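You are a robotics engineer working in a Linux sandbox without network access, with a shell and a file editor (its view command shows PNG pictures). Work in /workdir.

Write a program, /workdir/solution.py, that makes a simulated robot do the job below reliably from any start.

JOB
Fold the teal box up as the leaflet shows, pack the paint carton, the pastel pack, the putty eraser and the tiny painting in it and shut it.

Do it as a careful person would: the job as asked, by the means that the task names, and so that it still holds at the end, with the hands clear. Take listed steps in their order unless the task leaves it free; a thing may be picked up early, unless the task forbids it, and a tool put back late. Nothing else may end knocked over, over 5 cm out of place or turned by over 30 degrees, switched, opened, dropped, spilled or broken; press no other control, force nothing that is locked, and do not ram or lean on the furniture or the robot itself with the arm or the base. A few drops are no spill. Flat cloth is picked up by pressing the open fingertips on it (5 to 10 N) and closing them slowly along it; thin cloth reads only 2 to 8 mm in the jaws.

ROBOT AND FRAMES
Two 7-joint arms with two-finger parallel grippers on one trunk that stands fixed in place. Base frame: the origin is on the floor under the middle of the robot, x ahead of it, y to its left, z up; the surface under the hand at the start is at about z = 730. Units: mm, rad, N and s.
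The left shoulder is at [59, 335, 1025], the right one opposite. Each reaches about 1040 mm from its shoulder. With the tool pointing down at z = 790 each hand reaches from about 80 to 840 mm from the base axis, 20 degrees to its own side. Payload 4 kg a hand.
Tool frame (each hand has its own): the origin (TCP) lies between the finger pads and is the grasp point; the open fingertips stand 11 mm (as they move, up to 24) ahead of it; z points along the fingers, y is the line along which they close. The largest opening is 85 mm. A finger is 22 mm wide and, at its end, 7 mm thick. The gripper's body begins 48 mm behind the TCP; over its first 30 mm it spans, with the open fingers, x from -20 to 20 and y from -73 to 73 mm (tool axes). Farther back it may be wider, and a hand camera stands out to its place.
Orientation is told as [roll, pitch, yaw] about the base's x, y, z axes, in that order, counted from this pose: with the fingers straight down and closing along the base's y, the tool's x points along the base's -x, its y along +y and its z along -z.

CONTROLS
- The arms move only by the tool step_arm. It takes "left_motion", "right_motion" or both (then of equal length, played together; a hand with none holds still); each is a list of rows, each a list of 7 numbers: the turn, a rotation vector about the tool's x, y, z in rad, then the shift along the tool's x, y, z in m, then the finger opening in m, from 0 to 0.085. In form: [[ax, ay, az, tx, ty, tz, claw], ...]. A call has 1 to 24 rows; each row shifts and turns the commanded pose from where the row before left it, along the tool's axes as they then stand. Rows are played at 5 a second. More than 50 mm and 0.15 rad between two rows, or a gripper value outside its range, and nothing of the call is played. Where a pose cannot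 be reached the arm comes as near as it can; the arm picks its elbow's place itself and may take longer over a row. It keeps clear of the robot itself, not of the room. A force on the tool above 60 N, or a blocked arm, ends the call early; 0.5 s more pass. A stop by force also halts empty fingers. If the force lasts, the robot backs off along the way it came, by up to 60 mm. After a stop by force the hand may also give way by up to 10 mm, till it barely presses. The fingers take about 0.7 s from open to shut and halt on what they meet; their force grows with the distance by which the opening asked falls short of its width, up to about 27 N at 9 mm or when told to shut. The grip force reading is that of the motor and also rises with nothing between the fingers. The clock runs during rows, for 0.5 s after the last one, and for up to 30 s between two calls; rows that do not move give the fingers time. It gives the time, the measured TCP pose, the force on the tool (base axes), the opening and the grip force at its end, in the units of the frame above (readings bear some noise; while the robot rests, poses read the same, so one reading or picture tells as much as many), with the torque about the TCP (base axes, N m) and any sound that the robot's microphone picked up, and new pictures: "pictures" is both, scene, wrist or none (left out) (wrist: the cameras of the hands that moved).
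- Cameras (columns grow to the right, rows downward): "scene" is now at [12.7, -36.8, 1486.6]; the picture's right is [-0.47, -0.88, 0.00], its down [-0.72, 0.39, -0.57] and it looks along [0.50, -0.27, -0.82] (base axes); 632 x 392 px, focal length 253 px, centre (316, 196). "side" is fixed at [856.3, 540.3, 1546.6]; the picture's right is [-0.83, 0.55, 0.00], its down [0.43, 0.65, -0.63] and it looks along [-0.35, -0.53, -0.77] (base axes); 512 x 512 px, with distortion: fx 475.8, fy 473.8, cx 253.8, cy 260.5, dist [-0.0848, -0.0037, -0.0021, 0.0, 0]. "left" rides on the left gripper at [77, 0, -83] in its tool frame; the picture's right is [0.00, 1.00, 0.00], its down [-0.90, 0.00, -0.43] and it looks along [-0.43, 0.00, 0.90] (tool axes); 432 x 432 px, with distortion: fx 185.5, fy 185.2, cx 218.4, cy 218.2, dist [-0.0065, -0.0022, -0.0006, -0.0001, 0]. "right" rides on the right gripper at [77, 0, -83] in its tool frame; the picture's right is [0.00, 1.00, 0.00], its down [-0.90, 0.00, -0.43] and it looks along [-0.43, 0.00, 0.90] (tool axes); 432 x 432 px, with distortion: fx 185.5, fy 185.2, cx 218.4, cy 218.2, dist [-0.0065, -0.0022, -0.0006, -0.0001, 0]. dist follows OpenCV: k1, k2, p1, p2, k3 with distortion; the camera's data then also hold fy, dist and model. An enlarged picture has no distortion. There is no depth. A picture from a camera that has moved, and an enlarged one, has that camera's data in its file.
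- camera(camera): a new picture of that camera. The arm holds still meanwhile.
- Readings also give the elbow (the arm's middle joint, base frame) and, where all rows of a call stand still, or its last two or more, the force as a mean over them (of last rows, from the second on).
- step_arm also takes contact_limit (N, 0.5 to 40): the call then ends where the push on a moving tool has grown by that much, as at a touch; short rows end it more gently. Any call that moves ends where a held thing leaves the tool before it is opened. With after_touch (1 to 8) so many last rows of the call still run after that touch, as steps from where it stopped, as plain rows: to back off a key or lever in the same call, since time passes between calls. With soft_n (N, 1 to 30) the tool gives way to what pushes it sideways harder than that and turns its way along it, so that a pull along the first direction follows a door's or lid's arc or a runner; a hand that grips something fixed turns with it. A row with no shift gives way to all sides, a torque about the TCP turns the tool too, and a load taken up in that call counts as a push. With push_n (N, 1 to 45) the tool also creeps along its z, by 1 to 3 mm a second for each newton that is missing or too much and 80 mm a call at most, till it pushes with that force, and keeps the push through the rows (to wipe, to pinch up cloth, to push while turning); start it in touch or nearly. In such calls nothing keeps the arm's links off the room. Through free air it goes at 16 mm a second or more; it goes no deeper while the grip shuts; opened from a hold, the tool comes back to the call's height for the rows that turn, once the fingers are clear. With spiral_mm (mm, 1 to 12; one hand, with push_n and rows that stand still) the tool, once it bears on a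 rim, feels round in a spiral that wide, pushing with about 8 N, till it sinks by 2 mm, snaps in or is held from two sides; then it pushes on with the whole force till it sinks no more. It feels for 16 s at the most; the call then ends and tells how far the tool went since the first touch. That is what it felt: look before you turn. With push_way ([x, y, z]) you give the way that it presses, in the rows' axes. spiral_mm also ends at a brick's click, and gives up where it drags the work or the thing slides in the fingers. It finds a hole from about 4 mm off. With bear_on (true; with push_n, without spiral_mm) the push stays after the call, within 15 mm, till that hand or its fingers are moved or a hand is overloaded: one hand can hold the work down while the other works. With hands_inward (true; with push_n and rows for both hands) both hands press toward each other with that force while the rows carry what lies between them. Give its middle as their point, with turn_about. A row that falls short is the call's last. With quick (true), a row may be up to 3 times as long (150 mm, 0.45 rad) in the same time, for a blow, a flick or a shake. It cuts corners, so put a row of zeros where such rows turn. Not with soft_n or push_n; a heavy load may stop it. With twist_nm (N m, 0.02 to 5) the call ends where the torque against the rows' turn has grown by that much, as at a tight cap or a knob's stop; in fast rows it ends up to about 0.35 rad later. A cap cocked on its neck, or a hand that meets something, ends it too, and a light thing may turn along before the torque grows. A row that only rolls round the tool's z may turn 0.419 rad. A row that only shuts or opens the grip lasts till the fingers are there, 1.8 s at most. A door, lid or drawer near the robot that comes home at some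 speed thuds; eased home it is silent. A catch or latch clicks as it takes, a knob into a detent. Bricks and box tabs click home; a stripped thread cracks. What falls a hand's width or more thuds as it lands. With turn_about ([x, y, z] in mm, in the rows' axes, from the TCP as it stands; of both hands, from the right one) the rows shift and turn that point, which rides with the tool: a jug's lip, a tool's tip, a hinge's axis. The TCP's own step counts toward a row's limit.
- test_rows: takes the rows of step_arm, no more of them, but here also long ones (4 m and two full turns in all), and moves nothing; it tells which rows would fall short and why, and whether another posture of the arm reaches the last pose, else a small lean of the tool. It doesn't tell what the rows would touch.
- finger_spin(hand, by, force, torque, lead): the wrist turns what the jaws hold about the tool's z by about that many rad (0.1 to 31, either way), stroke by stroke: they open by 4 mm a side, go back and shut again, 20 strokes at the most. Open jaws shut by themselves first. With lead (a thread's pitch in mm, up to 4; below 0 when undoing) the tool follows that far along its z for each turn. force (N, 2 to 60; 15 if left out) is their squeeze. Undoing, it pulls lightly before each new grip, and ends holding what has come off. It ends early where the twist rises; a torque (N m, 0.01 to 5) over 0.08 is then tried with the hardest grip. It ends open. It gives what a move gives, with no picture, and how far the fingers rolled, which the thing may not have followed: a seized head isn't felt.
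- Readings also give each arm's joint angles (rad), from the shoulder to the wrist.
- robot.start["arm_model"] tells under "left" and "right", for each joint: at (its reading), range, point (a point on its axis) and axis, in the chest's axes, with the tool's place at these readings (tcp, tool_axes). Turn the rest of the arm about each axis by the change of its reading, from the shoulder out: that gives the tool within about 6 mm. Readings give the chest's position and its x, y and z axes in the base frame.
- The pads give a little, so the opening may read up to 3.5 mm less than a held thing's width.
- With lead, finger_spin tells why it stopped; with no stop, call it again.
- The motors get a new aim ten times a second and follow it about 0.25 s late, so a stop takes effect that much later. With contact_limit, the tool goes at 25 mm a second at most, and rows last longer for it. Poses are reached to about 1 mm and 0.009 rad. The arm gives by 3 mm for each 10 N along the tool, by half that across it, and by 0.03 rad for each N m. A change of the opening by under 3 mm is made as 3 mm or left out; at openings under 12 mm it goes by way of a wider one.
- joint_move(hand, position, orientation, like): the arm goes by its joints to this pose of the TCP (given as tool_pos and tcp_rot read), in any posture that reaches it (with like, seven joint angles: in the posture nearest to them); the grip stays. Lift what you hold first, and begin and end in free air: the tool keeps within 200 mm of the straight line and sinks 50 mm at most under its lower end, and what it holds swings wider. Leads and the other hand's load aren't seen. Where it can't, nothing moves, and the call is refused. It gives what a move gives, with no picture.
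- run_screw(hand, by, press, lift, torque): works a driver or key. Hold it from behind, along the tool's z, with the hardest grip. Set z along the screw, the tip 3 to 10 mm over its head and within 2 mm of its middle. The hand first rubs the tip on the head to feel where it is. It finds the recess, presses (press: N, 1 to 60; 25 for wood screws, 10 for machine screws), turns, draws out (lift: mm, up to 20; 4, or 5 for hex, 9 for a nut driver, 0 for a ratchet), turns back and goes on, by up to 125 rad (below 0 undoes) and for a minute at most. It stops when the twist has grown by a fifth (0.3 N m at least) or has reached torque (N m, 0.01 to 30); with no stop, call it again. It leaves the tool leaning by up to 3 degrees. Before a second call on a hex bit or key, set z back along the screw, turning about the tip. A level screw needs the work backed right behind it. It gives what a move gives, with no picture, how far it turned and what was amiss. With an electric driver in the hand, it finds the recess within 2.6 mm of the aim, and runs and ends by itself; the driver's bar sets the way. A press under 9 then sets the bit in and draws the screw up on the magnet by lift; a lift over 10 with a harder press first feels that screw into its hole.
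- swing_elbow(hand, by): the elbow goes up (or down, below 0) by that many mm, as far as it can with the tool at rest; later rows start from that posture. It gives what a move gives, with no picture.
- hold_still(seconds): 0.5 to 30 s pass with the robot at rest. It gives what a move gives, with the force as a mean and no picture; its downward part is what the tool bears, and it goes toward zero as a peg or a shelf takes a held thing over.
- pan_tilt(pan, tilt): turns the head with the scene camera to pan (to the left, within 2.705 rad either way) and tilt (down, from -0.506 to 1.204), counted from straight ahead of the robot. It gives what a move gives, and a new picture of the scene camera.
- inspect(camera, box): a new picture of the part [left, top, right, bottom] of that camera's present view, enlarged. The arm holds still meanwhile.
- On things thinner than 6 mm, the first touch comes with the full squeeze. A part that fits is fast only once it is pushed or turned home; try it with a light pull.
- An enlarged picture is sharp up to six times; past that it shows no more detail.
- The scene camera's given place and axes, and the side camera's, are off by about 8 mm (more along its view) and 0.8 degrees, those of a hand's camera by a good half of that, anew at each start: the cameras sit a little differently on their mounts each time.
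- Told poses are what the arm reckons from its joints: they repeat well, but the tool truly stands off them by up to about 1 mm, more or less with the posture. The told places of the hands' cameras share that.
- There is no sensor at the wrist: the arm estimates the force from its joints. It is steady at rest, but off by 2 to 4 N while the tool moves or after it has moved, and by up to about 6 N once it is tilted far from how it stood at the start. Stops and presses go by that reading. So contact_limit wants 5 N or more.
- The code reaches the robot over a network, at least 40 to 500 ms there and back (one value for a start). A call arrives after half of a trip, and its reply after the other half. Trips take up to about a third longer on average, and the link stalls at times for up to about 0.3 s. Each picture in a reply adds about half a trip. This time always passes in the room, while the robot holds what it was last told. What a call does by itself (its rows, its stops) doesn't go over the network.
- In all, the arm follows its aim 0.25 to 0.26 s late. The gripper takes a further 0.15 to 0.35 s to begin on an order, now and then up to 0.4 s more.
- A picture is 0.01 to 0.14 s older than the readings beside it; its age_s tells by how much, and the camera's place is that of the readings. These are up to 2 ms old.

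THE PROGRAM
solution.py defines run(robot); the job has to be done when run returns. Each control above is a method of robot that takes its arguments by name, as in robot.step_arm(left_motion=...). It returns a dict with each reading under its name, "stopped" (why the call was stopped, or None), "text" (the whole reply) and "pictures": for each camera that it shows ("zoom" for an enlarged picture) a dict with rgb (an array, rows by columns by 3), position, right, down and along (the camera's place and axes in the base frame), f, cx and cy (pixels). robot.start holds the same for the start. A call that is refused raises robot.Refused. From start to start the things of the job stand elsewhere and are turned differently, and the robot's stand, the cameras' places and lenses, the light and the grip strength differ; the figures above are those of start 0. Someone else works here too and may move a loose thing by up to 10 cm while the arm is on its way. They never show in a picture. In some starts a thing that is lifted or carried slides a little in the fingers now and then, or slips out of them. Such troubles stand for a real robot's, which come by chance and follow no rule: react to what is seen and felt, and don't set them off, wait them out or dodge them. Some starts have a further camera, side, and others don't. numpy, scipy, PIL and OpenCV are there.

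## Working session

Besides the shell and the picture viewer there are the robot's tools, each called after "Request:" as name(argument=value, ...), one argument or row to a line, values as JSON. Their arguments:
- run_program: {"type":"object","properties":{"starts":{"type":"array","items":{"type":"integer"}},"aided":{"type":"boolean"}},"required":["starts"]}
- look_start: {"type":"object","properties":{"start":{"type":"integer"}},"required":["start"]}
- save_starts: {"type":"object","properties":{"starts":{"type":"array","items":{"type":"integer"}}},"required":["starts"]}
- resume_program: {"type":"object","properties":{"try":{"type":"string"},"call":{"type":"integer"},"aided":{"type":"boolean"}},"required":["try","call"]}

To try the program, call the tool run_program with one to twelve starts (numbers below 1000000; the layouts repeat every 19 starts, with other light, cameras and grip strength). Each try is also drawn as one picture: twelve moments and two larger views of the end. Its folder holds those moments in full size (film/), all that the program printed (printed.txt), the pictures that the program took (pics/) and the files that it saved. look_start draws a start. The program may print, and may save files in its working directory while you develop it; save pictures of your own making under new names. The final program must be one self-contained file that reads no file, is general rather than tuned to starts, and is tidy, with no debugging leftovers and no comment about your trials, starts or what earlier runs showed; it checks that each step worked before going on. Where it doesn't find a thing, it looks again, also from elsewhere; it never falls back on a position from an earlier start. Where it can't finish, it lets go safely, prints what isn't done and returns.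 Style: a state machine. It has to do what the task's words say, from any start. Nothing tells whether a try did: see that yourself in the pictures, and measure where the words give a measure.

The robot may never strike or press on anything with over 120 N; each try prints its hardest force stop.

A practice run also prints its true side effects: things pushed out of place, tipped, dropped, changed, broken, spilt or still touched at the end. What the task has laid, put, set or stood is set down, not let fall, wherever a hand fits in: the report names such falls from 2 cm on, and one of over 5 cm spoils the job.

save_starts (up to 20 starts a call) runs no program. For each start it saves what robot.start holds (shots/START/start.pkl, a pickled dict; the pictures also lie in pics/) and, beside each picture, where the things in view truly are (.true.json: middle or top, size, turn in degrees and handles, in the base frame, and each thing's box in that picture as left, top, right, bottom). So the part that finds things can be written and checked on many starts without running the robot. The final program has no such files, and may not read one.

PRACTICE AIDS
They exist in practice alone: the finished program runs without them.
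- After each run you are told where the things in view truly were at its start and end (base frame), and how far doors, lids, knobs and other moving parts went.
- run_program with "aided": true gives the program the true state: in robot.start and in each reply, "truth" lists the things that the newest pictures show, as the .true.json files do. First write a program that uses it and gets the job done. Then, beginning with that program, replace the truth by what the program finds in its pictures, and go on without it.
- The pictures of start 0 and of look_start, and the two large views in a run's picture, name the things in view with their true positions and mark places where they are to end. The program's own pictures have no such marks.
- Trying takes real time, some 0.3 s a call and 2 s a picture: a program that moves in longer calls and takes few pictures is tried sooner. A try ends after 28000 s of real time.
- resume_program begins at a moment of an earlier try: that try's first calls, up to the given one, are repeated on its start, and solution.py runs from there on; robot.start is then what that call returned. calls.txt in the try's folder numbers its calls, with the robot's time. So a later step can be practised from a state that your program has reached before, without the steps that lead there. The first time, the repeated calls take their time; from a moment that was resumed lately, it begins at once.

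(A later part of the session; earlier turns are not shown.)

```bash
cd /workdir; cat src/a_rig.py src/b_model.py
```

```text
"""Fold the teal box, pack the four art things in it and shut it.

The wrist cameras find the blank, the things and the free room on the table.
The blank is slid to a place that both arms reach and folded in the leaflet's
order: one hand holds it down while the other bends each crease well past its
angle, since card springs back. Every step is checked in a picture and done
again where it fell short.

Units are mm, degrees and newtons. The box frame has its origin on the table
under the middle of the floor, u toward the right side and v toward the lid.
"""
import re
from collections import Counter, namedtuple
from contextlib import suppress

import cv2
import numpy as np
from scipy import ndimage, optimize
from scipy.spatial.transform import Rotation

L, R = "left", "right"
X, Y, Z = np.eye(3)
Pose = namedtuple("Pose", "p axes width")


class GiveUp(Exception):
    """The job cannot be carried on."""


class Jam(Exception):
    """A move was stopped by force or fell short."""


class Slip(Exception):
    """A carried thing left the fingers."""


# ---------------------------------------------------------------- geometry

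def vec(*values):
    return np.array(values, float)


def sin(angle):
    return np.sin(np.radians(angle))


def cos(angle):
    return np.cos(np.radians(angle))


def wrap(angle, period=360):
    return (angle + period / 2) % period - period / 2


def turn(axis, angle):
    return Rotation.from_rotvec(axis / np.linalg.norm(axis) * np.radians(angle)).as_matrix()


def down(yaw):
    """Tool axes with the fingers down; at yaw 0 the camera is on the robot's side."""
    return turn(Z, yaw) @ np.diag([-1.0, 1.0, -1.0])


def tip_length(width):
    """How far the fingertips stand ahead of the TCP at this opening."""
    return 24 - 57.15 * (0.9957 - np.sqrt(1 - (width / 114.3 - 0.0924) ** 2))


FINGERS = np.array([(x, y * (7 if z > -7 else 12), z)
                    for x in (-11, 11) for y in (-1, 1) for z in np.arange(-40, 0.1, 0.5)])
FINGERTIPS = FINGERS[FINGERS[:, 2] == 0]
HAND_OUTLINE = np.array([(-52, -45, 0), (-52, 45, 0), (-20, -70, 0), (-20, 70, 0), (20, -70, 0),
                         (20, 70, 0), (95, -30, 0), (95, 30, 0)])


def lead(axes, way):
    """How far the shut fingertips stand out from their middle in a direction."""
    return (FINGERTIPS @ axes.T @ way).max()


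class Frame:
    """A frame that lies flat on the table."""

    def __init__(self, x, y, yaw, z):
        self.origin = vec(x, y, z)
        self.yaw = yaw
        self.axes = turn(Z, yaw)

    def to_base(self, points):
        return self.origin + np.asarray(points, float) @ self.axes.T

    def from_base(self, points):
        return (np.asarray(points, float) - self.origin) @ self.axes

    def moved(self, dx=0, dy=0, dyaw=0):
        x, y, z = self.origin
        return Frame(x + dx, y + dy, self.yaw + dyaw, z)

    def within(self, u, v, yaw):
        """Another flat frame, given in this one."""
        x, y, z = self.to_base((u, v, 0))
        return Frame(x, y, self.yaw + yaw, z)

    def tip(self, point, axes, width=0):
        """The pose that puts the middle of the fingertips at a point of this frame."""
        axes = self.axes @ axes
        return Pose(self.to_base(point) - axes[:, 2] * tip_length(width), axes, width)


# ---------------------------------------------------------------- the arms

SHOULDER = {L: vec(60, 335, 1025), R: vec(60, -335, 1025)}
YAW_RANGE = {L: (-70, 250), R: (20, 340)}
WRIST_LENGTH = 310
WRIST_RANGE = (258, 722)


def reach_margin(hand, pose):
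    """By how much the wrist lies within the shell that it can reach."""
    wrist = pose.p - WRIST_LENGTH * pose.axes[:, 2]
    distance = np.linalg.norm(wrist - SHOULDER[hand])
    return min(distance - WRIST_RANGE[0], WRIST_RANGE[1] - distance)


def leaned(hand, pose, axis=None, limit=25):
    """The pose, leaned about its fingertips as little as brings it within reach.

    Without an axis it leans toward the shoulder or away from it.
    """
    length = tip_length(pose.width)
    tip = pose.p + length * pose.axes[:, 2]
    axis = np.cross(Z, tip - SHOULDER[hand]) if axis is None else axis
    best = pose
    for lean in sorted(range(-limit, limit + 1), key=abs):
        axes = turn(axis, lean) @ pose.axes
        option = Pose(tip - length * axes[:, 2], axes, pose.width)
        if reach_margin(hand, option) > reach_margin(hand, best):
            best = option
        if reach_margin(hand, best) >= 0:
            break
    return best


def hand_yaw(hand, axes):
    """The tool's yaw, counted within the range of that hand's last joint."""
    middle = np.mean(YAW_RANGE[hand])
    return middle + wrap(np.degrees(np.arctan2(-axes[1, 0], -axes[0, 0])) - middle)


class Rig:
    """Both arms, driven by absolute poses."""

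    def __init__(self, robot):
        self.robot = robot
        self.state = robot.start
        self.aim = {}
        self.carrying = False
        for hand in (L, R):
            self.aim[hand] = self.pose(hand)._replace(width=min(85, self.width(hand)))

    def width(self, hand):
        return self.state[hand + "_width"]

    def force(self, hand):
        return np.array(self.state[hand + "_wrist_force"], float)

    def pose(self, hand):
        axes = Rotation.from_euler("xyz", self.state[hand + "_tcp_rot"]).as_matrix() @ down(0)
        return Pose(np.array(self.state[hand + "_tool_pos"], float), axes, self.width(hand))

    def fingertips(self, hand):
        pose = self.pose(hand)
        return pose.p + pose.axes[:, 2] * tip_length(pose.width)

    def sync(self, hand):
        """Take the measured pose for the commanded one."""
        self.aim[hand] = self.pose(hand)._replace(width=self.aim[hand].width)

    def subdivide(self, paths, step, swing):
        """Cut the paths of the hands into steps short enough for a row each."""
        last = {hand: self.aim[hand] for hand in paths}
        steps = []
        for goals in zip(*paths.values()):
            goals = dict(zip(paths, goals))
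            spin = {h: Rotation.from_matrix(last[h].axes.T @ goals[h].axes).as_rotvec()
                    for h in paths}
            need = max(max(np.linalg.norm(goals[h].p - last[h].p) / step,
                           np.degrees(np.linalg.norm(spin[h])) / swing) for h in paths)
            count = max(1, int(np.ceil(need - 1e-6)))
            for part in np.arange(1, count + 1) / count:
                steps.append({h: Pose(last[h].p + part * (goals[h].p - last[h].p),
                                      last[h].axes @ Rotation.from_rotvec(part * spin[h]).as_matrix(),
                                      goals[h].width) for h in paths})
            last = goals
        return steps

    def rows(self, hand, poses):
        rows, last = [], self.aim[hand]
        for pose in poses:
            spin = Rotation.from_matrix(last.axes.T @ pose.axes).as_rotvec()
            shift = last.axes.T @ (pose.p - last.p) / 1000
            rows.append([float(x) for x in (*spin, *shift, np.clip(pose.width, 0, 85) / 1000)])
            last = pose
        return rows

    def play(self, paths, step=40, swing=7.5, settle=1, **options):
        """Move the hands through their poses together. True if a touch ended the move."""
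        steps = self.subdivide(paths, step, swing)
        steps += steps[-1:] * settle
        while steps:
            batch, steps = steps[:24], steps[24:]
            motions = {h + "_motion": self.rows(h, [s[h] for s in batch]) for h in paths}
            self.state = self.robot.step_arm(**motions, **options)
            self.aim.update(batch[-1])
            stopped = self.state["stopped"] or ""
            short = "out of reach" in self.state["text"]
            if stopped or short or "push_n" in options:
                for hand in paths:
                    self.sync(hand)
            if "as much as was asked" in stopped:
                return True
            if "left the tool" in stopped:
                if self.carrying:
                    self.carrying = False
                    raise Slip()
                row = re.search(r"row (\d+)", stopped)
                rest = batch[int(row.group(1)) - 1 if row else -1:] + steps
                steps = self.subdivide({h: [s[h] for s in rest] for h in paths}, step, swing)
            elif stopped or short:
                raise Jam(stopped or "a pose is out of reach")
        return False

    def go(self, hand, *poses, **options):
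        return self.play({hand: poses}, **options)

    def shift(self, hand, by, **options):
        aim = self.aim[hand]
        return self.go(hand, aim._replace(p=aim.p + by), **options)

    def grip(self, hand, width, settle=3):
        self.go(hand, self.aim[hand]._replace(width=width), settle=settle)

    def wait(self, seconds):
        self.state = self.robot.hold_still(seconds=seconds)

    def travel(self, hand, goal, height):
        """Go up to a height, across while turning the way the wrist can, and down."""
        self.sync(hand)
        start = self.aim[hand]
        above = [vec(*pose.p[:2], max(pose.p[2], height)) for pose in (start, goal)]
        yaws = [hand_yaw(hand, pose.axes) for pose in (start, goal)]
        path = [start._replace(p=above[0])]
        if abs(yaws[1] - yaws[0]) > 120:
            path.append(Pose(np.mean(above, axis=0), down(np.mean(yaws)), goal.width))
        path.append(goal._replace(p=above[1]))
        self.go(hand, *(leaned(hand, pose) for pose in path), goal)

    def take_posture(self, hand, pose, joints):
        """Go to a pose in free air, in the posture nearest to these joint angles."""
        angles = Rotation.from_matrix(pose.axes @ down(0).T).as_euler("xyz")
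        self.state = self.robot.joint_move(hand=hand, position=pose.p.tolist(),
                                           orientation=angles.tolist(), like=list(joints))
        self.sync(hand)

    def picture(self, hand):
        return self.robot.camera(camera=hand)["pictures"][hand]

# ---------------------------------------------------------------- the box

BOARD = 3.0
Panel = namedtuple("Panel", "parent hinge out outline")
Edges = namedtuple("Edges", "points along outward owner")


def symmetric(*half):
    return [*half, *((-u, v) for u, v in reversed(half))]


def cut_panels():
    """Each panel's parent, a point of its crease, its way outward and its flat outline."""
    panels = {
        "floor": (None, (0, 0), (0, 1), symmetric((101.5, -81.6), (101.5, 81.5))),
        "front wall": ("floor", (0, -81.6), (0, -1), symmetric((103, -129.7), (103, -81.6))),
        "wall top": ("front wall", (0, -129.7), (0, -1),
                     symmetric((98.7, -136.5), (98.7, -129.7))),
        "inner wall": ("wall top", (0, -136.5), (0, -1),
                       symmetric((96.1, -182.3), (98.7, -136.5))),
        "back wall": ("floor", (0, 81.5), (0, 1), symmetric((103, 81.5), (103, 129.7))),
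        "lid": ("back wall", (0, 129.7), (0, 1), symmetric((97.5, 129.7), (97.5, 282.1))),
        "flap": ("lid", (0, 282.1), (0, 1), symmetric((93.4, 282.1), (80.5, 322.3))),
    }
    for side, s in (("left", -1), ("right", 1)):
        parts = {
            "side": ("floor", (101.5, 0), (1, 0),
                     [(101.5, -78.2), (149.5, -78.2), (149.5, 78.2), (101.5, 78.2)]),
            "front ear": (side + " side", (126, -78.2), (0, -1),
                          [(104.5, -138.3), (137.7, -138.3), (147.7, -118.3), (147.7, -78.2),
                           (104.5, -78.2)]),
            "back ear": (side + " side", (126, 78.2), (0, 1),
                         [(104.5, 78.2), (147.7, 78.2), (147.7, 113.3), (137.7, 133.3),
                          (104.5, 133.3)]),
            "wing": ("lid", (97.2, 205), (1, 0),
                     [(97.2, 135), (107, 138.5), (117, 147.2), (125.3, 157.3), (136.9, 180),
                      (136.9, 260.3), (97.2, 276.8)]),
            "tab": ("inner wall", (57, -182.3), (0, -1),
                    [(41, -185.3), (73, -185.3), (74, -182.3), (40, -182.3)]),
        }
        for part, (parent, hinge, out, outline) in parts.items():
            panels[side + " " + part] = (parent, (s * hinge[0], hinge[1]), (s * out[0], out[1]),
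                                         [(s * u, v) for u, v in outline[::s]])
    return {name: Panel(parent, vec(*hinge, BOARD / 2), vec(*out, 0), np.array(outline, float))
            for name, (parent, hinge, out, outline) in panels.items()}


PANELS = cut_panels()


def span(name):
    """How far a panel reaches out from its crease."""
    panel = PANELS[name]
    return ((panel.outline - panel.hinge[:2]) @ panel.out[:2]).max()


def family(names):
    """The numbers of these panels and of all that hang on them."""
    names = set(names)
    for name, panel in PANELS.items():
        if panel.parent in names:
            names.add(name)
    return [number for number, name in enumerate(PANELS) if name in names]


def inside(outline, points):
    """Which points lie within a convex outline that runs counterclockwise."""
    side = np.roll(outline, -1, axis=0) - outline
    to = points[:, None, :2] - outline
    return (side[:, 0] * to[..., 1] - side[:, 1] * to[..., 0] >= 0).all(axis=1)


def on_blank(points):
    return np.any([inside(panel.outline, points) for panel in PANELS.values()], axis=0)


def panel_edges(spacing=5):
    """Points along the edges of the flat panels, in the middle of the board."""
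    rows = []
    for index, panel in enumerate(PANELS.values()):
        for a, b in zip(panel.outline, np.roll(panel.outline, -1, axis=0)):
            length = np.linalg.norm(b - a)
            du, dv = (b - a) / length
            count = int(length / spacing)
            for part in (np.arange(count) + 0.5) / max(count, 1):
                rows.append([*(a + part * (b - a)), BOARD / 2, du, dv, 0, dv, -du, 0, index])
    rows = np.array(rows)
    return Edges(rows[:, :3], rows[:, 3:6], rows[:, 6:9], rows[:, 9].astype(int))


EDGES = panel_edges()
CUT = ~on_blank(EDGES.points + 0.5 * EDGES.outward)
GRID = np.stack(np.meshgrid(np.arange(-168, 170, 16), np.arange(-200, 345, 16), BOARD / 2),
                axis=-1).reshape(-1, 3)


class Box:
    """Where the box lies and how far each crease is bent."""

    def __init__(self, frame, angles=None):
        self.frame = frame
        self.angles = {**dict.fromkeys(PANELS, 0.0), **(angles or {})}
        self.placing = {None: (frame.axes, frame.origin)}
        for name, panel in PANELS.items():
            axes, origin = self.placing[panel.parent]
            bend = turn(np.cross(panel.out, Z), self.angles[name])
            self.placing[name] = (axes @ bend, origin + axes @ (panel.hinge - bend @ panel.hinge))

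    def bent(self, angles):
        return Box(self.frame, {**self.angles, **angles})

    def placed(self, frame):
        return Box(frame, self.angles)

    def to_base(self, name, points):
        axes, origin = self.placing[name]
        return origin + np.asarray(points, float) @ axes.T

    def face_edges(self, eye):
        """The edges in the base frame, on the face of each panel that the eye sees."""
        axes, origin = (np.array(x)[EDGES.owner] for x in zip(*map(self.placing.get, PANELS)))
        points, along, outward = (np.einsum("nij,nj->ni", axes, x) for x in EDGES[:3])
        points += origin
        normal = axes[:, :, 2]
        facing = np.sign(np.sum(normal * (eye - points), axis=1, keepdims=True))
        return Edges(points + normal * facing * BOARD / 2, along, outward, EDGES.owner)

    def crossings(self, eye, points):
        """For each panel, where the rays from the eye through the points meet it.

        The result is a share of the way to the point, or infinite for a miss.
        """
        shares = []
        for name, panel in PANELS.items():
            axes, origin = self.placing[name]
            start, ray = (eye - origin) @ axes, (points - eye) @ axes
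            share = (BOARD / 2 - start[2]) / np.where(np.abs(ray[:, 2]) < 1e-9, 1e-9, ray[:, 2])
            hit = inside(panel.outline, start + share[:, None] * ray) & (share > 0)
            shares.append(np.where(hit, share, np.inf))
        return np.array(shares)

    def surface(self):
        """Points spread over all the panels, in the base frame."""
        return np.vstack([self.to_base(name, GRID[inside(panel.outline, GRID)])
                          for name, panel in PANELS.items()])
```

```bash
cd /workdir; cat src/c_vision.py
```

```text
# ---------------------------------------------------------------- seeing

def sample(image, pixels, outside=0.0):
    """The image's values at fractional pixel places."""
    return ndimage.map_coordinates(image, [pixels[..., 1], pixels[..., 0]], order=1, cval=outside)


def ramp(value, low, high):
    return np.clip((value - low) / (high - low), 0, 1)


WOOD_TINT = vec(-0.26, -0.35)
TEAL_TINT = vec(0.62, -0.04)


class View:
    """A picture of a wrist camera, sorted by colour, with the camera's place."""

    def __init__(self, picture, tool, mount):
        self.camera = picture
        self.tool_axes = tool.axes
        self.mount = mount
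        rgb = picture["rgb"].astype(np.float32)
        rows, columns = np.indices(rgb.shape[:2])
        between_fingers = (np.abs(columns - picture["cx"]) < 0.7 * tool.width) & (rows < 340)
        self.clear = ((rows < 240) | between_fingers).astype(np.float32)

        # Colour is judged by the ratios green / red and blue / green, which shade leaves alone.
        logs = np.log(cv2.GaussianBlur(rgb, (0, 0), 0.7) + 6)
        tint = np.diff(logs, axis=2)
        woody = (np.abs(tint - WOOD_TINT) < (0.12, 0.17)).all(axis=2) & (self.clear > 0)
        if woody.sum() > 3000:
            tint -= np.median(tint[woody], axis=0) - WOOD_TINT
        green, blue = tint[..., 0], tint[..., 1]
        off_wood = np.linalg.norm((tint - WOOD_TINT) / (0.1, 0.15), axis=2)
        self.wood = ramp(off_wood, 1.7, 1.0) * self.clear
        self.teal = ramp(green, 0.12, 0.32) * ramp(np.abs(blue + 0.03), 0.25, 0.15) * self.clear
        self.hues = {"red": ramp(green - blue, -0.15, -0.35) * ramp(green, -0.15, -0.3),
                     "yellow": ramp(blue, -0.55, -0.8) * ramp(green, -0.6, -0.45),
                     "blue": ramp(blue, 0.1, 0.3),
                     "green": ramp(green, 0.05, 0.15) * ramp(blue, 0.05, 0)}
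        off_teal = np.linalg.norm((tint - TEAL_TINT) / (0.2, 0.08), axis=2)
        apart = np.maximum(np.minimum(off_wood, off_teal) - 0.8, 0)
        apart /= np.maximum(ndimage.maximum_filter(apart, 5), 1)
        self.thing = ndimage.grey_opening(ndimage.grey_closing(apart, 4), 3)
        self.card = rgb[..., 1] - 0.77 * rgb[..., 0]

    def eye(self):
        return self.camera["position"] + self.tool_axes @ self.mount[3:]

    def project(self, points, mount=None):
        """Pixel places of base points. The mount is the camera's true turn and shift."""
        camera, tool = self.camera, self.tool_axes
        mount = self.mount if mount is None else mount
        told = np.array([camera["right"], camera["down"], camera["along"]]).T
        axes = Rotation.from_rotvec(tool @ mount[:3], degrees=True).as_matrix() @ told
        local = (points - camera["position"] - tool @ mount[3:]) @ axes
        depth = np.maximum(local[..., 2], 1)
        x, y = (np.clip(local[..., i] / depth, -2, 2) for i in (0, 1))
        k1, k2, p1, p2, k3 = camera.get("dist", np.zeros(5))
        r2 = x * x + y * y
        gain = 1 + r2 * (k1 + r2 * (k2 + r2 * k3))
        x, y = (x * gain + 2 * p1 * x * y + p2 * (r2 + 2 * x * x),
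                y * gain + 2 * p2 * x * y + p1 * (r2 + 2 * y * y))
        return np.stack([camera["cx"] + x * camera["f"],
                         camera["cy"] + y * camera.get("fy", camera["f"])], axis=-1)

    def at(self, image, points):
        return sample(image, self.project(points))

    def edges_in_sight(self, box, owners):
        """Where the teal of these panels should end in the picture: at the outline or at a cut.

        Returns the points, their pixel places and the way off the panel in the picture.
        """
        eye = self.eye()
        chosen = np.isin(EDGES.owner, owners)
        points, along, outward, owner = (x[chosen] for x in box.face_edges(eye))
        pixels = self.project(points)
        along = self.project(points + along) - pixels
        normals = along[:, ::-1] * (1, -1) / (np.linalg.norm(along, axis=1, keepdims=True) + 1e-9)
        scale = np.sum((self.project(points + outward) - pixels) * normals, axis=1)
        normals *= np.sign(scale)[:, None]
        shares = box.crossings(eye, points)
        shares[owner, np.arange(len(points))] = np.inf
        beyond = points + outward * (3 / np.maximum(np.abs(scale), 0.1))[:, None]
        outline = np.isinf(box.crossings(eye, beyond)).all(axis=0)
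        cut = CUT[chosen] & (np.sum(outward * (eye - points), axis=1) > 0.3 * (eye - points)[:, 2])
        seen = ((outline | cut) & (shares.min(axis=0) > 0.98) & (np.abs(scale) > 0.05)
                & (np.linalg.norm(along, axis=1) > 0.15)
                & (sample(self.clear, pixels + 3 * normals) > 0.99)
                & (sample(self.clear, pixels - 3 * normals) > 0.99))
        return points[seen], pixels[seen], normals[seen]


Matches = namedtuple("Matches", "view points normals found expected")


def match_edges(view, box, reach, owners):
    """Pair the model's edges with the nearest places where teal ends in the picture."""
    points, pixels, normals = view.edges_in_sight(box, owners)
    offsets = np.arange(-reach - 3, reach + 3.01, 0.5)
    lines = pixels[:, None] + offsets[:, None] * normals[:, None]
    fall = -ndimage.gaussian_filter1d(sample(view.card, lines, np.nan), 1.5, axis=1, order=1)
    teal = sample(view.teal, lines)
    fall = np.nan_to_num(fall)[:, 5:-5]
    score = (fall * teal[:, :-10] * (1 - teal[:, 10:] * 0.5))[:, 1:-1]
    best = score.argmax(axis=1) + 1
    row = np.arange(len(best))
    before, peak, after = (fall[row, best + i] for i in (-1, 0, 1))
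    fine = np.clip((after - before) / (2 * np.maximum(2 * peak - before - after, 1e-3)), -1, 1)
    found = pixels + (offsets[best + 5] + 0.5 * fine)[:, None] * normals
    good = score.max(axis=1, initial=0) > 2
    uncovered = sample(np.maximum(view.teal, view.wood), pixels - 2 * normals) > 0.5
    return Matches(view, box.frame.from_base(points[good]), normals[good], found[good],
                   int(np.sum(uncovered | good)))


def misfit(matches, frame, mount=None):
    pixels = matches.view.project(frame.to_base(matches.points), mount)
    return np.sum((pixels - matches.found) * matches.normals, axis=1)


def fit_frame(views, box, mounts=(), unknown=(), reaches=(10, 5, 3)):
    """Shift and turn the box onto its edges; the mounts given are corrected along with it.

    Panels at an unknown angle are left out. Returns the box and the share of
    its edges that the pictures bear out.
    """
    owners = np.setdiff1d(EDGES.owner, family(unknown))
    spread = np.tile([0.5, 0.5, 0.5, 5, 5, 5], len(mounts))
    for reach in reaches:
        matches = [match_edges(view, box, reach, owners) for view in views]

        def residuals(x):
            frame = box.frame.moved(*x[:3])
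            trial = {id(mount): x[3 + 6 * i:9 + 6 * i] for i, mount in enumerate(mounts)}
            errors = [misfit(m, frame, trial.get(id(m.view.mount))) for m in matches]
            return np.concatenate([*errors, x[:3] / 30, x[3:] / spread / 2])

        x = optimize.least_squares(residuals, np.concatenate([np.zeros(3), *mounts]),
                                   loss="cauchy", f_scale=reach / 5).x
        box = box.placed(box.frame.moved(*x[:3]))
        for i, mount in enumerate(mounts):
            mount[:] = x[3 + 6 * i:9 + 6 * i]
    agreeing = sum(np.sum(np.abs(misfit(m, box.frame)) < 1.2) for m in matches)
    return box, agreeing / max(40, sum(m.expected for m in matches))


def best_frame(frame, score, rounds):
    """Search ever finer grids of shifts and turns; score(frame, shifts) rates many at once."""
    for distance, step, angle, swing in rounds:
        shifts = np.arange(-distance, distance + step / 2, step)
        shifts = np.stack(np.meshgrid(shifts, shifts, 0), axis=-1).reshape(-1, 1, 3)
        trials = []
        for dyaw in np.arange(-angle, angle + swing / 2, swing):
            scores = score(frame.moved(dyaw=dyaw), shifts)
            trials.append((scores.max(), *shifts[scores.argmax(), 0, :2], dyaw))
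        value, *change = max(trials)
        frame = frame.moved(*change)
    return frame, value


def search_box(views, box, distance, angle):
    """The place within a distance and an angle where the box covers the teal best."""
    on = box.surface()
    around = box.frame.to_base(GRID)
    around = around[np.isinf(box.crossings(views[0].eye(), around)).all(axis=0)]
    points = box.frame.from_base(np.vstack([on, around]))
    weights = np.r_[np.ones(len(on)), -np.ones(len(around))]
    evidence = [cv2.GaussianBlur(view.teal - view.clear / 2, (0, 0), 2) for view in views]

    def score(frame, shifts):
        moved = frame.to_base(points) + shifts
        return sum(view.at(image, moved) for view, image in zip(views, evidence)) @ weights

    return box.placed(best_frame(box.frame, score, [(distance, 20, angle, 10), (18, 6, 9, 3)])[0])


def edge_evidence(view, box, owners):
    """Counts for the edges of these panels that the picture shows, against those it lacks."""
    _, pixels, normals = view.edges_in_sight(box, owners)
    within, beyond = (sample(view.card, pixels + k * normals) for k in (-1.2, 1.2))
    fall = np.clip((within - beyond) / np.maximum(within, 15), 0, 1)
    return np.sum(fall * sample(view.teal, pixels - 2 * normals) - 0.15)


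def measure_crease(view, box, name, low, high):
    """The angle of a crease, within limits, that the picture shows best."""
    def evidence(angle):
        return edge_evidence(view, box.bent({name: angle}), family([name]))

    best = max(np.arange(low, high + 1, 2.0), key=evidence)
    return max(best + np.arange(-1.5, 2, 0.5), key=evidence)


# ---------------------------------------------------------------- the things to pack

# The fingers close along the side grip_side, which leaves them room in the thing's slot.
Thing = namedtuple("Thing", "size hues grip_side slot")
THINGS = {
    "paint carton": Thing((95, 28, 20), ["red"], 1, (-53, 0, 90)),
    "pastel pack": Thing((75, 48, 18), ["blue"], 1, (3, -21, 90)),
    "putty eraser": Thing((45, 34, 17), ["yellow"], 0, (3, 42, 0)),
    "tiny painting": Thing((70, 50, 17), ["red", "green"], 0, (60, 1.5, 90)),
}


def rim(size, spacing=6):
    """Points round a rectangle about the origin, and the way outward at each."""
    points, normals = [], []
    for across, along in ((0, 1), (1, 0)):
        count = int(size[along] / spacing)
        for sign in (-1, 1):
            normal = sign * np.eye(3)[across]
            for part in (np.arange(count) + 0.5) / count - 0.5:
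                points.append(normal * size[across] / 2 + np.eye(3)[along] * part * size[along])
                normals.append(normal)
    return np.array(points), np.array(normals)


def fit_thing(view, thing, frame, angle=90):
    """The place near a frame where the thing's outline and colours fit, and how well."""
    points, normals = rim(thing.size)
    top = Z * thing.size[2]
    face = np.vstack([points - normals, 0.6 * points[::2], 0.2 * points[::4]]) + top
    pixel = np.linalg.norm(view.eye() - frame.origin) / view.camera["f"]

    def outline_fit(frame, shifts, gap=2.2 * pixel):
        # The outline runs along the foot of the sides in sight and the top of the others.
        hidden = np.sum(normals * (frame.from_base(view.eye()) - points), axis=1) < 0
        outline = points + hidden[:, None] * top
        within, beyond = (view.project(frame.to_base(outline + k * normals) + shifts)
                          for k in (-gap, gap))
        return np.mean((sample(view.thing, within) - sample(view.thing, beyond))
                       * sample(view.clear, beyond), axis=1)

    def whole_fit(frame, shifts, gap=max(4, 3 * pixel)):
        value = outline_fit(frame, shifts, gap)
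        pixels = view.project(frame.to_base(face) + shifts)
        for hue, image in view.hues.items():
            share = sample(image, pixels).mean(axis=1)
            if hue in thing.hues:
                value *= ramp(share, 0, 0.08)
            elif hue != "green":
                value *= ramp(share, 0.3, 0.05)
        return value

    frame, _ = best_frame(frame, whole_fit, [(35, 5, angle, 9)])
    frame, _ = best_frame(frame, outline_fit, [(7.5, 1.5, 8, 2), (1, 0.5, 2, 0.5)])
    return frame, whole_fit(frame, np.zeros((1, 1, 3)), 3 * pixel)[0]


def find_thing(view, thing, cells):
    """The best place for the thing among the cells of a grid, and how well it fits there."""
    top = cells + Z * thing.size[2]
    likely = np.prod([ndimage.gaussian_filter(view.at(view.hues[hue] * view.clear, top), 3)
                      for hue in thing.hues], axis=0)
    peaks = (likely == ndimage.maximum_filter(likely, 9)) & (likely > 0.05 ** len(thing.hues))
    seeds = cells[peaks][np.argsort(-likely[peaks])[:4]]
    fits = [fit_thing(view, thing, Frame(x, y, 0, z)) for x, y, z in seeds]
    return max(fits, key=lambda fit: fit[1], default=(None, 0))
```

```bash
cd /workdir; cat src/d_room.py src/e_folder.py
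```

```text
# ---------------------------------------------------------------- the room on the table

CELL = 5
CELLS = np.stack(np.meshgrid(np.arange(100.0, 1000, CELL), np.arange(-720, 680, CELL), 0,
                             indexing="ij"), axis=-1)[:, :, 0]
BLANK = np.vstack([EDGES.points[CUT][::3], GRID[on_blank(GRID)][::2]])
BLANK_MIDDLE = vec(0, 70, 0)

# Where the fingertips and the hands pass while they fold, in the box frame.
FINGER_ROOM = np.array([*((u, v, 0) for u in (-175, 175) for v in range(-130, 240, 20)),
                        *((u, v, 0) for u in range(-20, 70, 20) for v in (-215, 360))])
HAND_ROOM = np.array([*((u, v, 0) for u in (-200, 200) for v in range(-120, 60, 20)),
                      *((u, v, 0) for u in (-185, 185) for v in range(170, 260, 20)),
                      *((u, v, 0) for u in range(-90, 140, 20) for v in (-270, 420))])

# Pairs of points on opposite edges of the blank, each with its way outward.
EDGE_PAIRS = [((vec(0, 322.3, 0), Y), (vec(0, -182.3, 0), -Y)),
              *(((vec(149.5, v, 0), X), (vec(-149.5, v, 0), -X)) for v in (60, -60)),
              ((vec(136.9, 220, 0), X), (vec(-136.9, 220, 0), -X))]
Contact = namedtuple("Contact", "point out axes")

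# The middles and sizes of the walls of the open box; the last one takes in the lid.
WALLS = [(-101.5, 0, 3, 163), (101.5, 0, 3, 163), (0, -78, 203, 10), (0, 177, 203, 200)]
Grasp = namedtuple("Grasp", "side point axes")


def distance_from(frame, size, points):
    """How far points lie outside the footprint of a thing."""
    return np.max(np.abs(frame.from_base(points)[..., :2]) - np.array(size[:2]) / 2, axis=-1)


def contact_pose(hand, frame, contact, gap, height):
    """The pose that holds the shut fingertips at a gap from an edge of the blank."""
    axes = frame.axes.T @ leaned(hand, frame.tip(contact.point, contact.axes)).axes
    return frame.tip(contact.point + contact.out * (lead(axes, -contact.out) + gap)
                     + Z * (lead(axes, -Z) + height), axes)


class Room:
    """How far each place on the table is from what stands in the way."""

    def __init__(self, views, box, things):
        cells = CELLS + Z * box.frame.origin[2]
        bare = np.max([view.at(view.wood, cells) for view in views], axis=0) > 0.6
        blank = on_blank(box.frame.from_base(cells.reshape(-1, 3))).reshape(bare.shape)
        free = ndimage.binary_closing(ndimage.binary_opening(bare, iterations=2) | blank,
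                                      iterations=2)
        self.edge = CELLS[int(np.median(free.argmax(axis=0)[free.any(axis=0)])), 0, 0]
        free |= (CELLS[..., 0] > 150) & (CELLS[..., 0] < self.edge + 20)
        low = np.zeros_like(free)
        for name, frame in things.items():
            low |= distance_from(frame, THINGS[name].size, cells) < 25
        tall = ndimage.binary_opening(~free & ~low, iterations=2)
        self.from_any, self.from_tall = (
            CELL * (ndimage.distance_transform_edt(~x) - ndimage.distance_transform_edt(x))
            for x in (~free, tall))

    @staticmethod
    def crowding(distances, points, wanted):
        """By how much the nearest of the points lacks the wanted distance."""
        cells = (points - CELLS[0, 0])[..., 1::-1] / CELL
        return max(0, wanted - sample(distances, cells).min())

    def hand_crowding(self, pose, wanted):
        return self.crowding(self.from_tall, pose.p + HAND_OUTLINE @ pose.axes.T, wanted)

    def work_place(self, height):
        """The place for the blank with the most room for folding, within both arms' reach."""
        def cost(frame):
            x, y, _ = frame.origin
            near_wing = reach_margin(L, frame.tip((-150, 205, 0), down(0)))
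            extremes = [(L, frame.tip((-150, 205, 0), turn(X, 25) @ down(0))),
                        (L, frame.tip((163, 0, 0), down(90))),
                        (R, frame.tip((131, -100, 0), down(90))),
                        (R, frame.tip((35, 215, 0), turn(X, 40) @ down(90)))]
            reach = [reach_margin(*extreme) for extreme in extremes]
            reach[0] = max(reach[0], near_wing)
            return (self.crowding(self.from_any, frame.to_base(np.vstack([BLANK, FINGER_ROOM])), 15)
                    + self.crowding(self.from_tall, frame.to_base(HAND_ROOM), 15)
                    + 3 * max(0, -min(reach)) + 0.1 * max(0, -near_wing)
                    + 2 * max(0, self.edge + 115 - x) + 0.05 * max(0, self.edge + 170 - x)
                    + 0.03 * np.hypot(x - 475, y - 70) + 0.3 * abs(frame.yaw))

        return min((Frame(x, y, yaw, height) for x in range(360, 600, 10)
                    for y in range(-20, 220, 10) for yaw in (-10, 0, 10)), key=cost)

    def way(self, start, goal):
        """Frames from one place of the blank to another, curving round what is in the way."""
        first, last = start.to_base(BLANK_MIDDLE), goal.to_base(BLANK_MIDDLE)

        def frames(bulge):
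            for part in np.linspace(0, 1, 17):
                yaw = start.yaw + part * wrap(goal.yaw - start.yaw)
                middle = first + part * (last - first) + 4 * part * (1 - part) * bulge
                x, y, z = middle - turn(Z, yaw) @ BLANK_MIDDLE
                yield Frame(x, y, yaw, z)

        def cost(bulge):
            return np.linalg.norm(bulge) / 5 + sum(
                self.crowding(self.from_any, frame.to_base(BLANK), 20)
                + max(0, self.edge + 70 - frame.to_base(BLANK_MIDDLE)[0])
                for frame in frames(bulge))

        steps = range(-120, 121, 20)
        return list(frames(min((vec(x, y, 0) for x in steps for y in steps), key=cost)))

    def troubles(self, hand, contact, frames):
        """For each frame, by how much a hand at this contact lacks room or reach."""
        low, high = YAW_RANGE[hand]
        first = hand_yaw(hand, frames[0].axes @ contact.axes)
        for frame in frames:
            pose = contact_pose(hand, frame, contact, 10, 0)
            yaw = first + frame.yaw - frames[0].yaw
            yield max(self.crowding(self.from_any, pose.p[None], 16), self.hand_crowding(pose, 0),
                      -10 * reach_margin(hand, pose), 10 * (low - yaw), 10 * (yaw - high))

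    def best_hold(self, frames):
        """The contacts of both hands that take the blank farthest, and the frames they serve."""
        holds = []
        for pair in EDGE_PAIRS:
            for left, right in (pair, pair[::-1]):
                trouble = [max(0, 10 * (60 - (frame.axes @ (left[0] - right[0]))[1]))
                           for frame in frames]
                contacts = {}
                for hand, edge in ((L, left), (R, right)):
                    options = [Contact(*edge, down(yaw)) for yaw in (90, 180, 0, 270)]
                    troubles = [list(self.troubles(hand, x, frames)) for x in options]
                    best = np.argmin(np.sum(troubles, axis=1))
                    contacts[hand], trouble = options[best], np.maximum(trouble, troubles[best])
                holds.append((contacts, np.maximum.accumulate(trouble)))
        for tolerance in (1, 10, 25):
            contacts, trouble = max(holds, key=lambda hold: np.sum(hold[1] < tolerance))
            if trouble[4] < tolerance:
                return contacts, frames[:np.sum(trouble < tolerance)]
        raise GiveUp("there is no room to take hold of the blank")

    def best_grasp(self, name, things, box):
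        """The way to take a thing that leaves the fingers most room among the others."""
        thing, frame = THINGS[name], things[name]
        obstacles = [(other, THINGS[key].size) for key, other in things.items() if key != name]
        obstacles += [(box.frame.within(u, v, 0), size) for u, v, *size in WALLS]

        def cost(grasp):
            width = thing.size[grasp.side]
            pose = frame.tip(grasp.point, grasp.axes, width)
            fingers = pose.p + np.array([(x, sign * (width / 2 + y), 0) for x in (-11, 0, 11)
                                         for y in (8, 14, 20) for sign in (-1, 1)]) @ pose.axes.T
            gap = min(distance_from(*obstacle, fingers).min() for obstacle in obstacles)
            yaw = hand_yaw(R, pose.axes)
            return (3 * max(0, 5 - gap) + self.hand_crowding(pose, 15)
                    + 0.2 * np.linalg.norm(grasp.point) + 10 * max(0, abs(yaw - 180) - 155)
                    + 0.02 * abs(yaw - 135) + 25 * (grasp.side != thing.grip_side))

        return min((Grasp(side, offset * np.eye(3)[1 - side], down(90 - 90 * side + flip))
                    for side in (0, 1) for flip in (0, 180) for offset in range(-24, 25, 6)
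                    if thing.size[side] <= 75 and abs(offset) <= thing.size[1 - side] / 2 - 15),
                   key=cost)


# ---------------------------------------------------------------- handling the card

FROM_FRONT = turn(X, 25) @ down(90)
FROM_BACK = turn(X, -35) @ down(90)


def ray(angle):
    """A direction across the box, as (v, z): 0 points to the lid and 90 up."""
    return vec(cos(angle), sin(angle))


def on_inner_wall(wall, top, inner, distance):
    """A point (v, z) on the outer face of the inner wall, for the angles of its three creases."""
    angles = 180 - np.cumsum([wall, top, inner])
    return (vec(-81.6, BOARD / 2) + 48.1 * ray(angles[0]) + 6.8 * ray(angles[1])
            + distance * ray(angles[2]) + BOARD / 2 * ray(angles[2] + 90))


def on_lid(wall, lid, distance):
    """A point (v, z) on the outer face of the lid, for the angles of its two creases."""
    return (vec(81.5, BOARD / 2) + 48.2 * ray(wall) + distance * ray(wall + lid)
            + BOARD / 2 * ray(wall + lid - 90))


class Folder:
    """The moves that hold, slide and bend the box, wherever it was last seen."""

    def __init__(self, rig, eyes):
        self.rig = rig
        self.eyes = eyes

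    @property
    def frame(self):
        return self.eyes.box.frame

    def at(self, point, axes, width=0):
        return self.frame.tip(point, axes, width)

    def jaws(self, u, first, second, yaw):
        """The pose with the pads' ends at two points (v, z), the one with less v first."""
        dv, dz = second - first
        axes = turn(X, np.degrees(np.arctan2(dz, dv))) @ down(yaw)
        return self.at((u, *(first + second) / 2), axes, np.hypot(dv, dz))

    def within_reach(self, hand, point, axes, limit=25):
        """The tool axes, leaned along the box if the point cannot be reached otherwise."""
        pose = leaned(hand, self.at(point, axes), self.frame.axes[:, 0], limit)
        return self.frame.axes.T @ pose.axes

    def travel(self, hand, pose, height=130):
        self.rig.travel(hand, pose, self.frame.origin[2] + height)

    def tip_height(self, hand):
        return self.rig.fingertips(hand)[2] - self.frame.origin[2]

    def follow(self, hand, path, corrections=2, **options):
        """Go along a path and make up at its end for what the arm gives under load."""
        self.rig.go(hand, *path, settle=2, **options)
        for _ in range(corrections):
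            self.rig.shift(hand, np.clip(path[-1].p - self.rig.pose(hand).p, -5, 5), settle=2)

    def bear_down(self, hand, force):
        """Keep pressing straight down, giving way sideways so as not to drag the box."""
        way = (self.rig.aim[hand].axes.T @ -Z).tolist()
        self.rig.go(hand, self.rig.aim[hand], settle=10, push_n=force, push_way=way, soft_n=2,
                    bear_on=True)

    def hold(self, hand, point, axes, width, force):
        """Press a flat panel on the table."""
        axes = self.within_reach(hand, (*point, 0), axes, 20)
        self.travel(hand, self.at((*point, BOARD + 2 + lead(axes, -Z)), axes, width))
        self.bear_down(hand, force)

    def release(self, hand):
        """Ease a pressing hand off and raise it."""
        self.rig.sync(hand)
        self.rig.shift(hand, Z * (0.5 * max(0, self.rig.force(hand)[2]) + 2), step=5, settle=0)
        self.rig.shift(hand, 30 * Z)
        self.rig.sync(hand)

    def withdraw(self, hand):
        """Open fingers that pinch something, and draw the hand back along them."""
        rig = self.rig
        rig.sync(hand)
        if rig.width(hand) > rig.aim[hand].width + 1.5:
            rig.grip(hand, min(85, rig.width(hand) + 15))
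        back = -rig.aim[hand].axes[:, 2]
        rig.shift(hand, 20 * back, step=4, settle=0)
        rig.shift(hand, back * np.clip((190 - self.tip_height(hand)) / max(back[2], 0.1), 0, 260))

    def slide(self, contacts, frames):
        """Take the flat blank between the hands by two opposite edges and slide it along."""
        def poses(stages):
            return {hand: [contact_pose(hand, frame, contact, gap, height)
                           for frame, gap, height in stages] for hand, contact in contacts.items()}

        start, end = frames[0], frames[-1]
        for hand, path in poses([(start, 10, 110)]).items():
            self.travel(hand, path[0], 180)
        self.rig.play(poses([(start, 10, 10)]))
        self.rig.play(poses([(start, 10, 1), (start, -2, 1)]), step=5, settle=2)
        self.rig.play(poses([(frame, -2, 1) for frame in frames[1:]]), step=10, settle=2)
        self.rig.play(poses([(end, 8, 1), (end, 8, 110)]))

    def lift(self, hand, name, axes, angle):
        """Raise a flat panel by the friction of a fingertip that pushes against its edge."""
        rig, out, length = self.rig, PANELS[name].out, span(name)
        crease = PANELS[name].hinge * (1, 1, 0) + out * lead(axes, -out)

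        def at(distance, height):
            return self.at(crease + out * distance + Z * height, axes)

        self.travel(hand, at(length + 5, lead(axes, -Z) + 5))
        rig.shift(hand, -9 * Z, settle=0, contact_limit=5)
        free, way = rig.force(hand), self.frame.axes @ out
        level = min(self.tip_height(hand), lead(axes, -Z)) - 1
        rig.go(hand, at(length + 5, level), at(length - 4, level), step=3)
        edge = rig.pose(hand).p
        for _ in range(8):
            push, weight = np.array([way, Z]) @ (rig.force(hand) - free)
            if push - 0.45 * max(weight, 0) > 17 or (edge - rig.pose(hand).p) @ way > 12:
                break
            rig.shift(hand, -way * np.clip((19.5 - push) / 2, 1, 4) + Z * np.clip(weight / 3, 0, 3))
        start = rig.aim[hand]
        radius = length - (rig.pose(hand).p - start.p) @ way
        rig.go(hand, *(start._replace(p=start.p + radius * (way * (cos(a) - 1) + Z * sin(a))
                                      + Z * min(a / 2, 4))
                       for a in (2, 4, 6, 9, 12, 16, *np.linspace(20, angle, 12))))
        top = length * sin(angle) + 8
        rig.go(hand, at(length * cos(angle) + 8, top), at(length + 6, top), step=10)

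    def sweep(self, name, axes, first, last):
        """Poses in which the shut fingers stand against the back of a panel as it turns."""
        panel, length = PANELS[name], span(name)
        fingers = FINGERS @ axes.T
        poses = []
        for angle in np.linspace(first, last, int(abs(last - first) / 8) + 2):
            overlap = np.interp(angle, [90, 140], [18, 13])
            edge = length * sin(angle) - BOARD / 2 * cos(angle)
            height = edge - overlap * (1 if angle < 90 else sin(angle))
            height = max(height, 1.5 + lead(axes, -Z))
            near = fingers[fingers[:, 2] + height <= max(edge, 2) + 0.5]
            distance = np.max(((height + near[:, 2]) * cos(angle) + BOARD / 2) / sin(angle)
                              - near @ panel.out)
            poses.append(self.at(panel.hinge + panel.out * distance + Z * height, axes))
        return poses

    def bend(self, hand, name, axes, first, last, seconds):
        """Push a raised panel on to an angle and keep it there while the crease sets."""
        path = self.sweep(name, axes, first, last)
        outside = path[0].p + 6 * self.frame.axes @ PANELS[name].out
        self.travel(hand, path[0]._replace(p=outside), 100)
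        self.follow(hand, path, step=8)
        self.rig.wait(seconds)
        self.rig.go(hand, *self.sweep(name, axes, last, min(75, last - 20)), step=10)
        self.rig.shift(hand, 50 * Z)

    def swing_ear(self, hand, name, axes, last):
        """Sweep an ear of a standing side inward and keep it there while the crease sets."""
        side, end = PANELS[PANELS[name].parent], PANELS[name]
        crease = side.hinge * (1, 0, 0) + end.hinge * (0, 1, 0) + 14 * Z
        fingers = FINGERS[FINGERS[:, 2] > -34] @ axes.T

        def at(angle, gap=0):
            along = end.out * cos(angle) - side.out * sin(angle)
            behind = end.out * sin(angle) + side.out * cos(angle)
            depth = fingers @ behind
            contact = np.average(fingers @ along, weights=np.exp((depth.min() - depth) / 1.5))
            return self.at(crease + along * (36 - contact)
                           + behind * (BOARD / 2 + gap - depth.min()), axes)

        first = min(-25, self.eyes.box.angles[name] - 10)
        self.travel(hand, at(first, 10), 100)
        self.follow(hand, [at(angle) for angle in np.linspace(first, last, 18)])
        self.rig.wait(12)
        self.rig.go(hand, *(at(angle) for angle in np.linspace(last, 70, 8)))
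        self.rig.shift(hand, 60 * Z)

    def pinch(self, hand, crease, outward, axes):
        """Take a half-raised panel by its faces just above its crease, and stand it upright."""
        def at(distance, height, width):
            return self.at((0, crease + outward * distance, height), axes, width)

        self.travel(hand, at(9, 70, 70), 100)
        self.rig.go(hand, at(9, 12, 70))
        self.rig.go(hand, at(2.5, 12, 40), at(0, 12, 15), at(0, 12, 0), settle=4)
        return self.rig.width(hand) > 1.5

    def raise_front(self):
        """Draw the front wall up by the inner wall."""
        def at(angle):
            lean = np.interp(angle, [30, 65], [0, 24])
            point = vec(-81.6, BOARD / 2) + 54.9 * ray(180 - angle) + 10.5 * ray(90 - lean)
            return self.at((0, *point), turn(X, -lean) @ down(180))

        if self.pinch(R, -136.5, -1, down(180)):
            self.rig.go(R, *(at(angle) for angle in range(5, 66, 5)), step=5)
            self.rig.wait(5)
        held = self.rig.width(R) > 1.5
        self.rig.grip(R, 50)
        self.rig.shift(R, 60 * Z)
        return held

    def roll_front(self):
        """Roll the inner wall over the ears between the jaws, and keep it pinched there."""
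        u, across = 45, ray(30)
        path = []
        for wall, inner, width, gap in ((25, 48, 0.01, 22), (35, 48, 0.01, 14), (45, 48, 0.01, 10),
                                        (60, 52, 15, 7), (72, 62, 36, 5), (82, 72, 42, 2),
                                        (90, 82, 42, 0)):
            pad = on_inner_wall(wall, inner / 10, inner, 29) - gap * across
            path.append(self.jaws(u, pad - width * across, pad, 180))
        self.travel(R, path[0], 130)
        self.rig.go(R, *path[1:], step=6)
        path = []
        for total in range(95, 156, 10):
            outer = vec(-83.1, np.interp(total, [90, 115, 160], [43, 36, 20]))
            inner = min(total - 10, 100)
            path.append(self.jaws(u, outer, on_inner_wall(90, total - inner, inner, 32), 180))
        self.rig.go(R, *path, step=3, swing=2.3, settle=2)
        self.rig.go(R, self.at((u, -74, 14), down(180), 18), step=3, settle=2)
        self.rig.go(R, self.at((u, -78, 14), down(180)), settle=4)

    def seat_front(self):
        """Press the wall top down while the other hand draws the tabs into their slots."""
        axes = turn(Y, -24) @ down(0)
        self.release(L)
        self.rig.go(L, self.at((-30, 50, 110), FROM_BACK))
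        self.rig.go(L, self.at((-100, 0, 110), axes), self.at((-70, -77, 85), axes),
                    self.at((-60, -77, 64), axes))
        self.rig.shift(L, -14 * Z, settle=0, contact_limit=5)
        self.bear_down(L, 42)
        self.rig.shift(R, -7.5 * Z, step=1.5)
        self.rig.wait(12)
        self.rig.sync(R)
        self.rig.grip(R, 30, settle=10)
        self.rig.shift(R, 70 * Z)
        self.release(L)

    def press_front(self):
        """Press the top of the locked front wall level."""
        self.travel(R, self.at((0, -78, 62), down(90)), 110)
        self.rig.shift(R, -14 * Z, settle=0, contact_limit=5)
        self.bear_down(R, 44)
        self.rig.wait(10)
        self.release(R)

    def raise_back(self):
        """Draw the lid and the back wall up by the flap."""
        def at(angle, pull):
            lean = np.interp(angle, [30, 62], [0, 25])
            point = vec(81.5, BOARD / 2) + (200.6 + pull) * ray(angle) + 10.5 * ray(90 + lean)
            return self.at((0, *point), turn(X, lean) @ down(0))

        if self.pinch(L, 282.1, 1, down(0)):
            self.rig.go(L, *(at(angle, min(3, angle / 5)) for angle in range(2, 63, 4)), step=12)
            self.rig.go(L, *(at(angle, 0) for angle in range(55, 29, -5)), step=12)
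        self.rig.grip(L, 60)
        self.rig.shift(L, 50 * Z)

    def behind_lid(self, point):
        return self.at((0, *(point - 7 * ray(120))), turn(X, -60) @ down(0))

    def push_back(self):
        """Reach under the raised lid and push the back wall upright, close to its top."""
        crease = vec(81.5, BOARD / 2)
        self.travel(L, self.behind_lid(crease + 250 * ray(20)), 260)
        self.rig.go(L, *(self.behind_lid(crease + 180 * ray(angle))
                         for angle in (20, 30, 38, 46, 54, 62)), step=15)
        self.rig.go(L, *(self.behind_lid(on_lid(wall, 15, distance))
                         for wall, distance in ((55, 100), (65, 65), (78, 35), (90, 15))), step=10)

    def leave_back(self):
        self.rig.go(L, *map(self.behind_lid, (on_lid(65, 15, 40), vec(200, 90), vec(320, 130))),
                    step=15)

    def back_front(self):
        """Stand the fingers before the front wall, so that the box cannot slide off."""
        self.travel(R, self.at((0, -110, 38), FROM_FRONT), 100)
        self.rig.go(R, self.at((0, -93, 38), FROM_FRONT), step=8)

    def leave_front(self):
        self.rig.go(R, self.at((0, -103, 38), FROM_FRONT), step=1.5)
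        self.rig.go(R, self.at((0, -135, 45), FROM_FRONT))

    def lid_jaws(self, angle, distance, height):
        """One pad behind the upright back wall and the other on the lid."""
        return self.jaws(0, on_lid(90, angle, distance), vec(84, height), 0)

    def roll_lid(self):
        """Tip the lid forward between the jaws until its flap hangs over the front wall."""
        stages = ((25, 42, 38), (40, 41, 36), (50, 40, 36), (60, 40, 38), (66, 60, 40), (70, 75, 40))
        self.follow(L, [self.lid_jaws(*stage) for stage in stages], 1, step=4, swing=3)

    def tuck_flap(self):
        """Push the flap in behind the front wall and roll the lid down with it."""
        crease = vec(81.5, 49.6) + 152.4 * ray(160)
        path = []
        for angle in range(40, 101, 10):
            v, z = crease + 40 * ray(160 + angle) + BOARD / 2 * ray(70 + angle)
            path.append(self.at((0, v - 11, max(53, z - 8)), down(90)))
        self.follow(L, [self.lid_jaws(70, 75, 40)], 1)
        self.rig.go(R, self.at((0, -135, 78), down(90)))
        self.follow(R, [*path, self.at((0, -81.5, 53), down(90))], 1, step=4)
        for angle in (76, 82, 86, 90):
            self.rig.go(L, self.lid_jaws(angle, 74, 38), step=3, settle=2)
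        self.rig.go(R, self.at((0, -92, 55), down(90)), step=2)

    def press_lid(self):
        self.travel(R, self.at((0, -55, 70), down(90)), 115)
        self.rig.go(R, self.at((0, -55, 49), down(90)), step=5, settle=2)
        self.rig.wait(8)
        self.rig.shift(L, self.frame.axes @ vec(0, 20, 60))
        self.rig.shift(R, 60 * Z)
```

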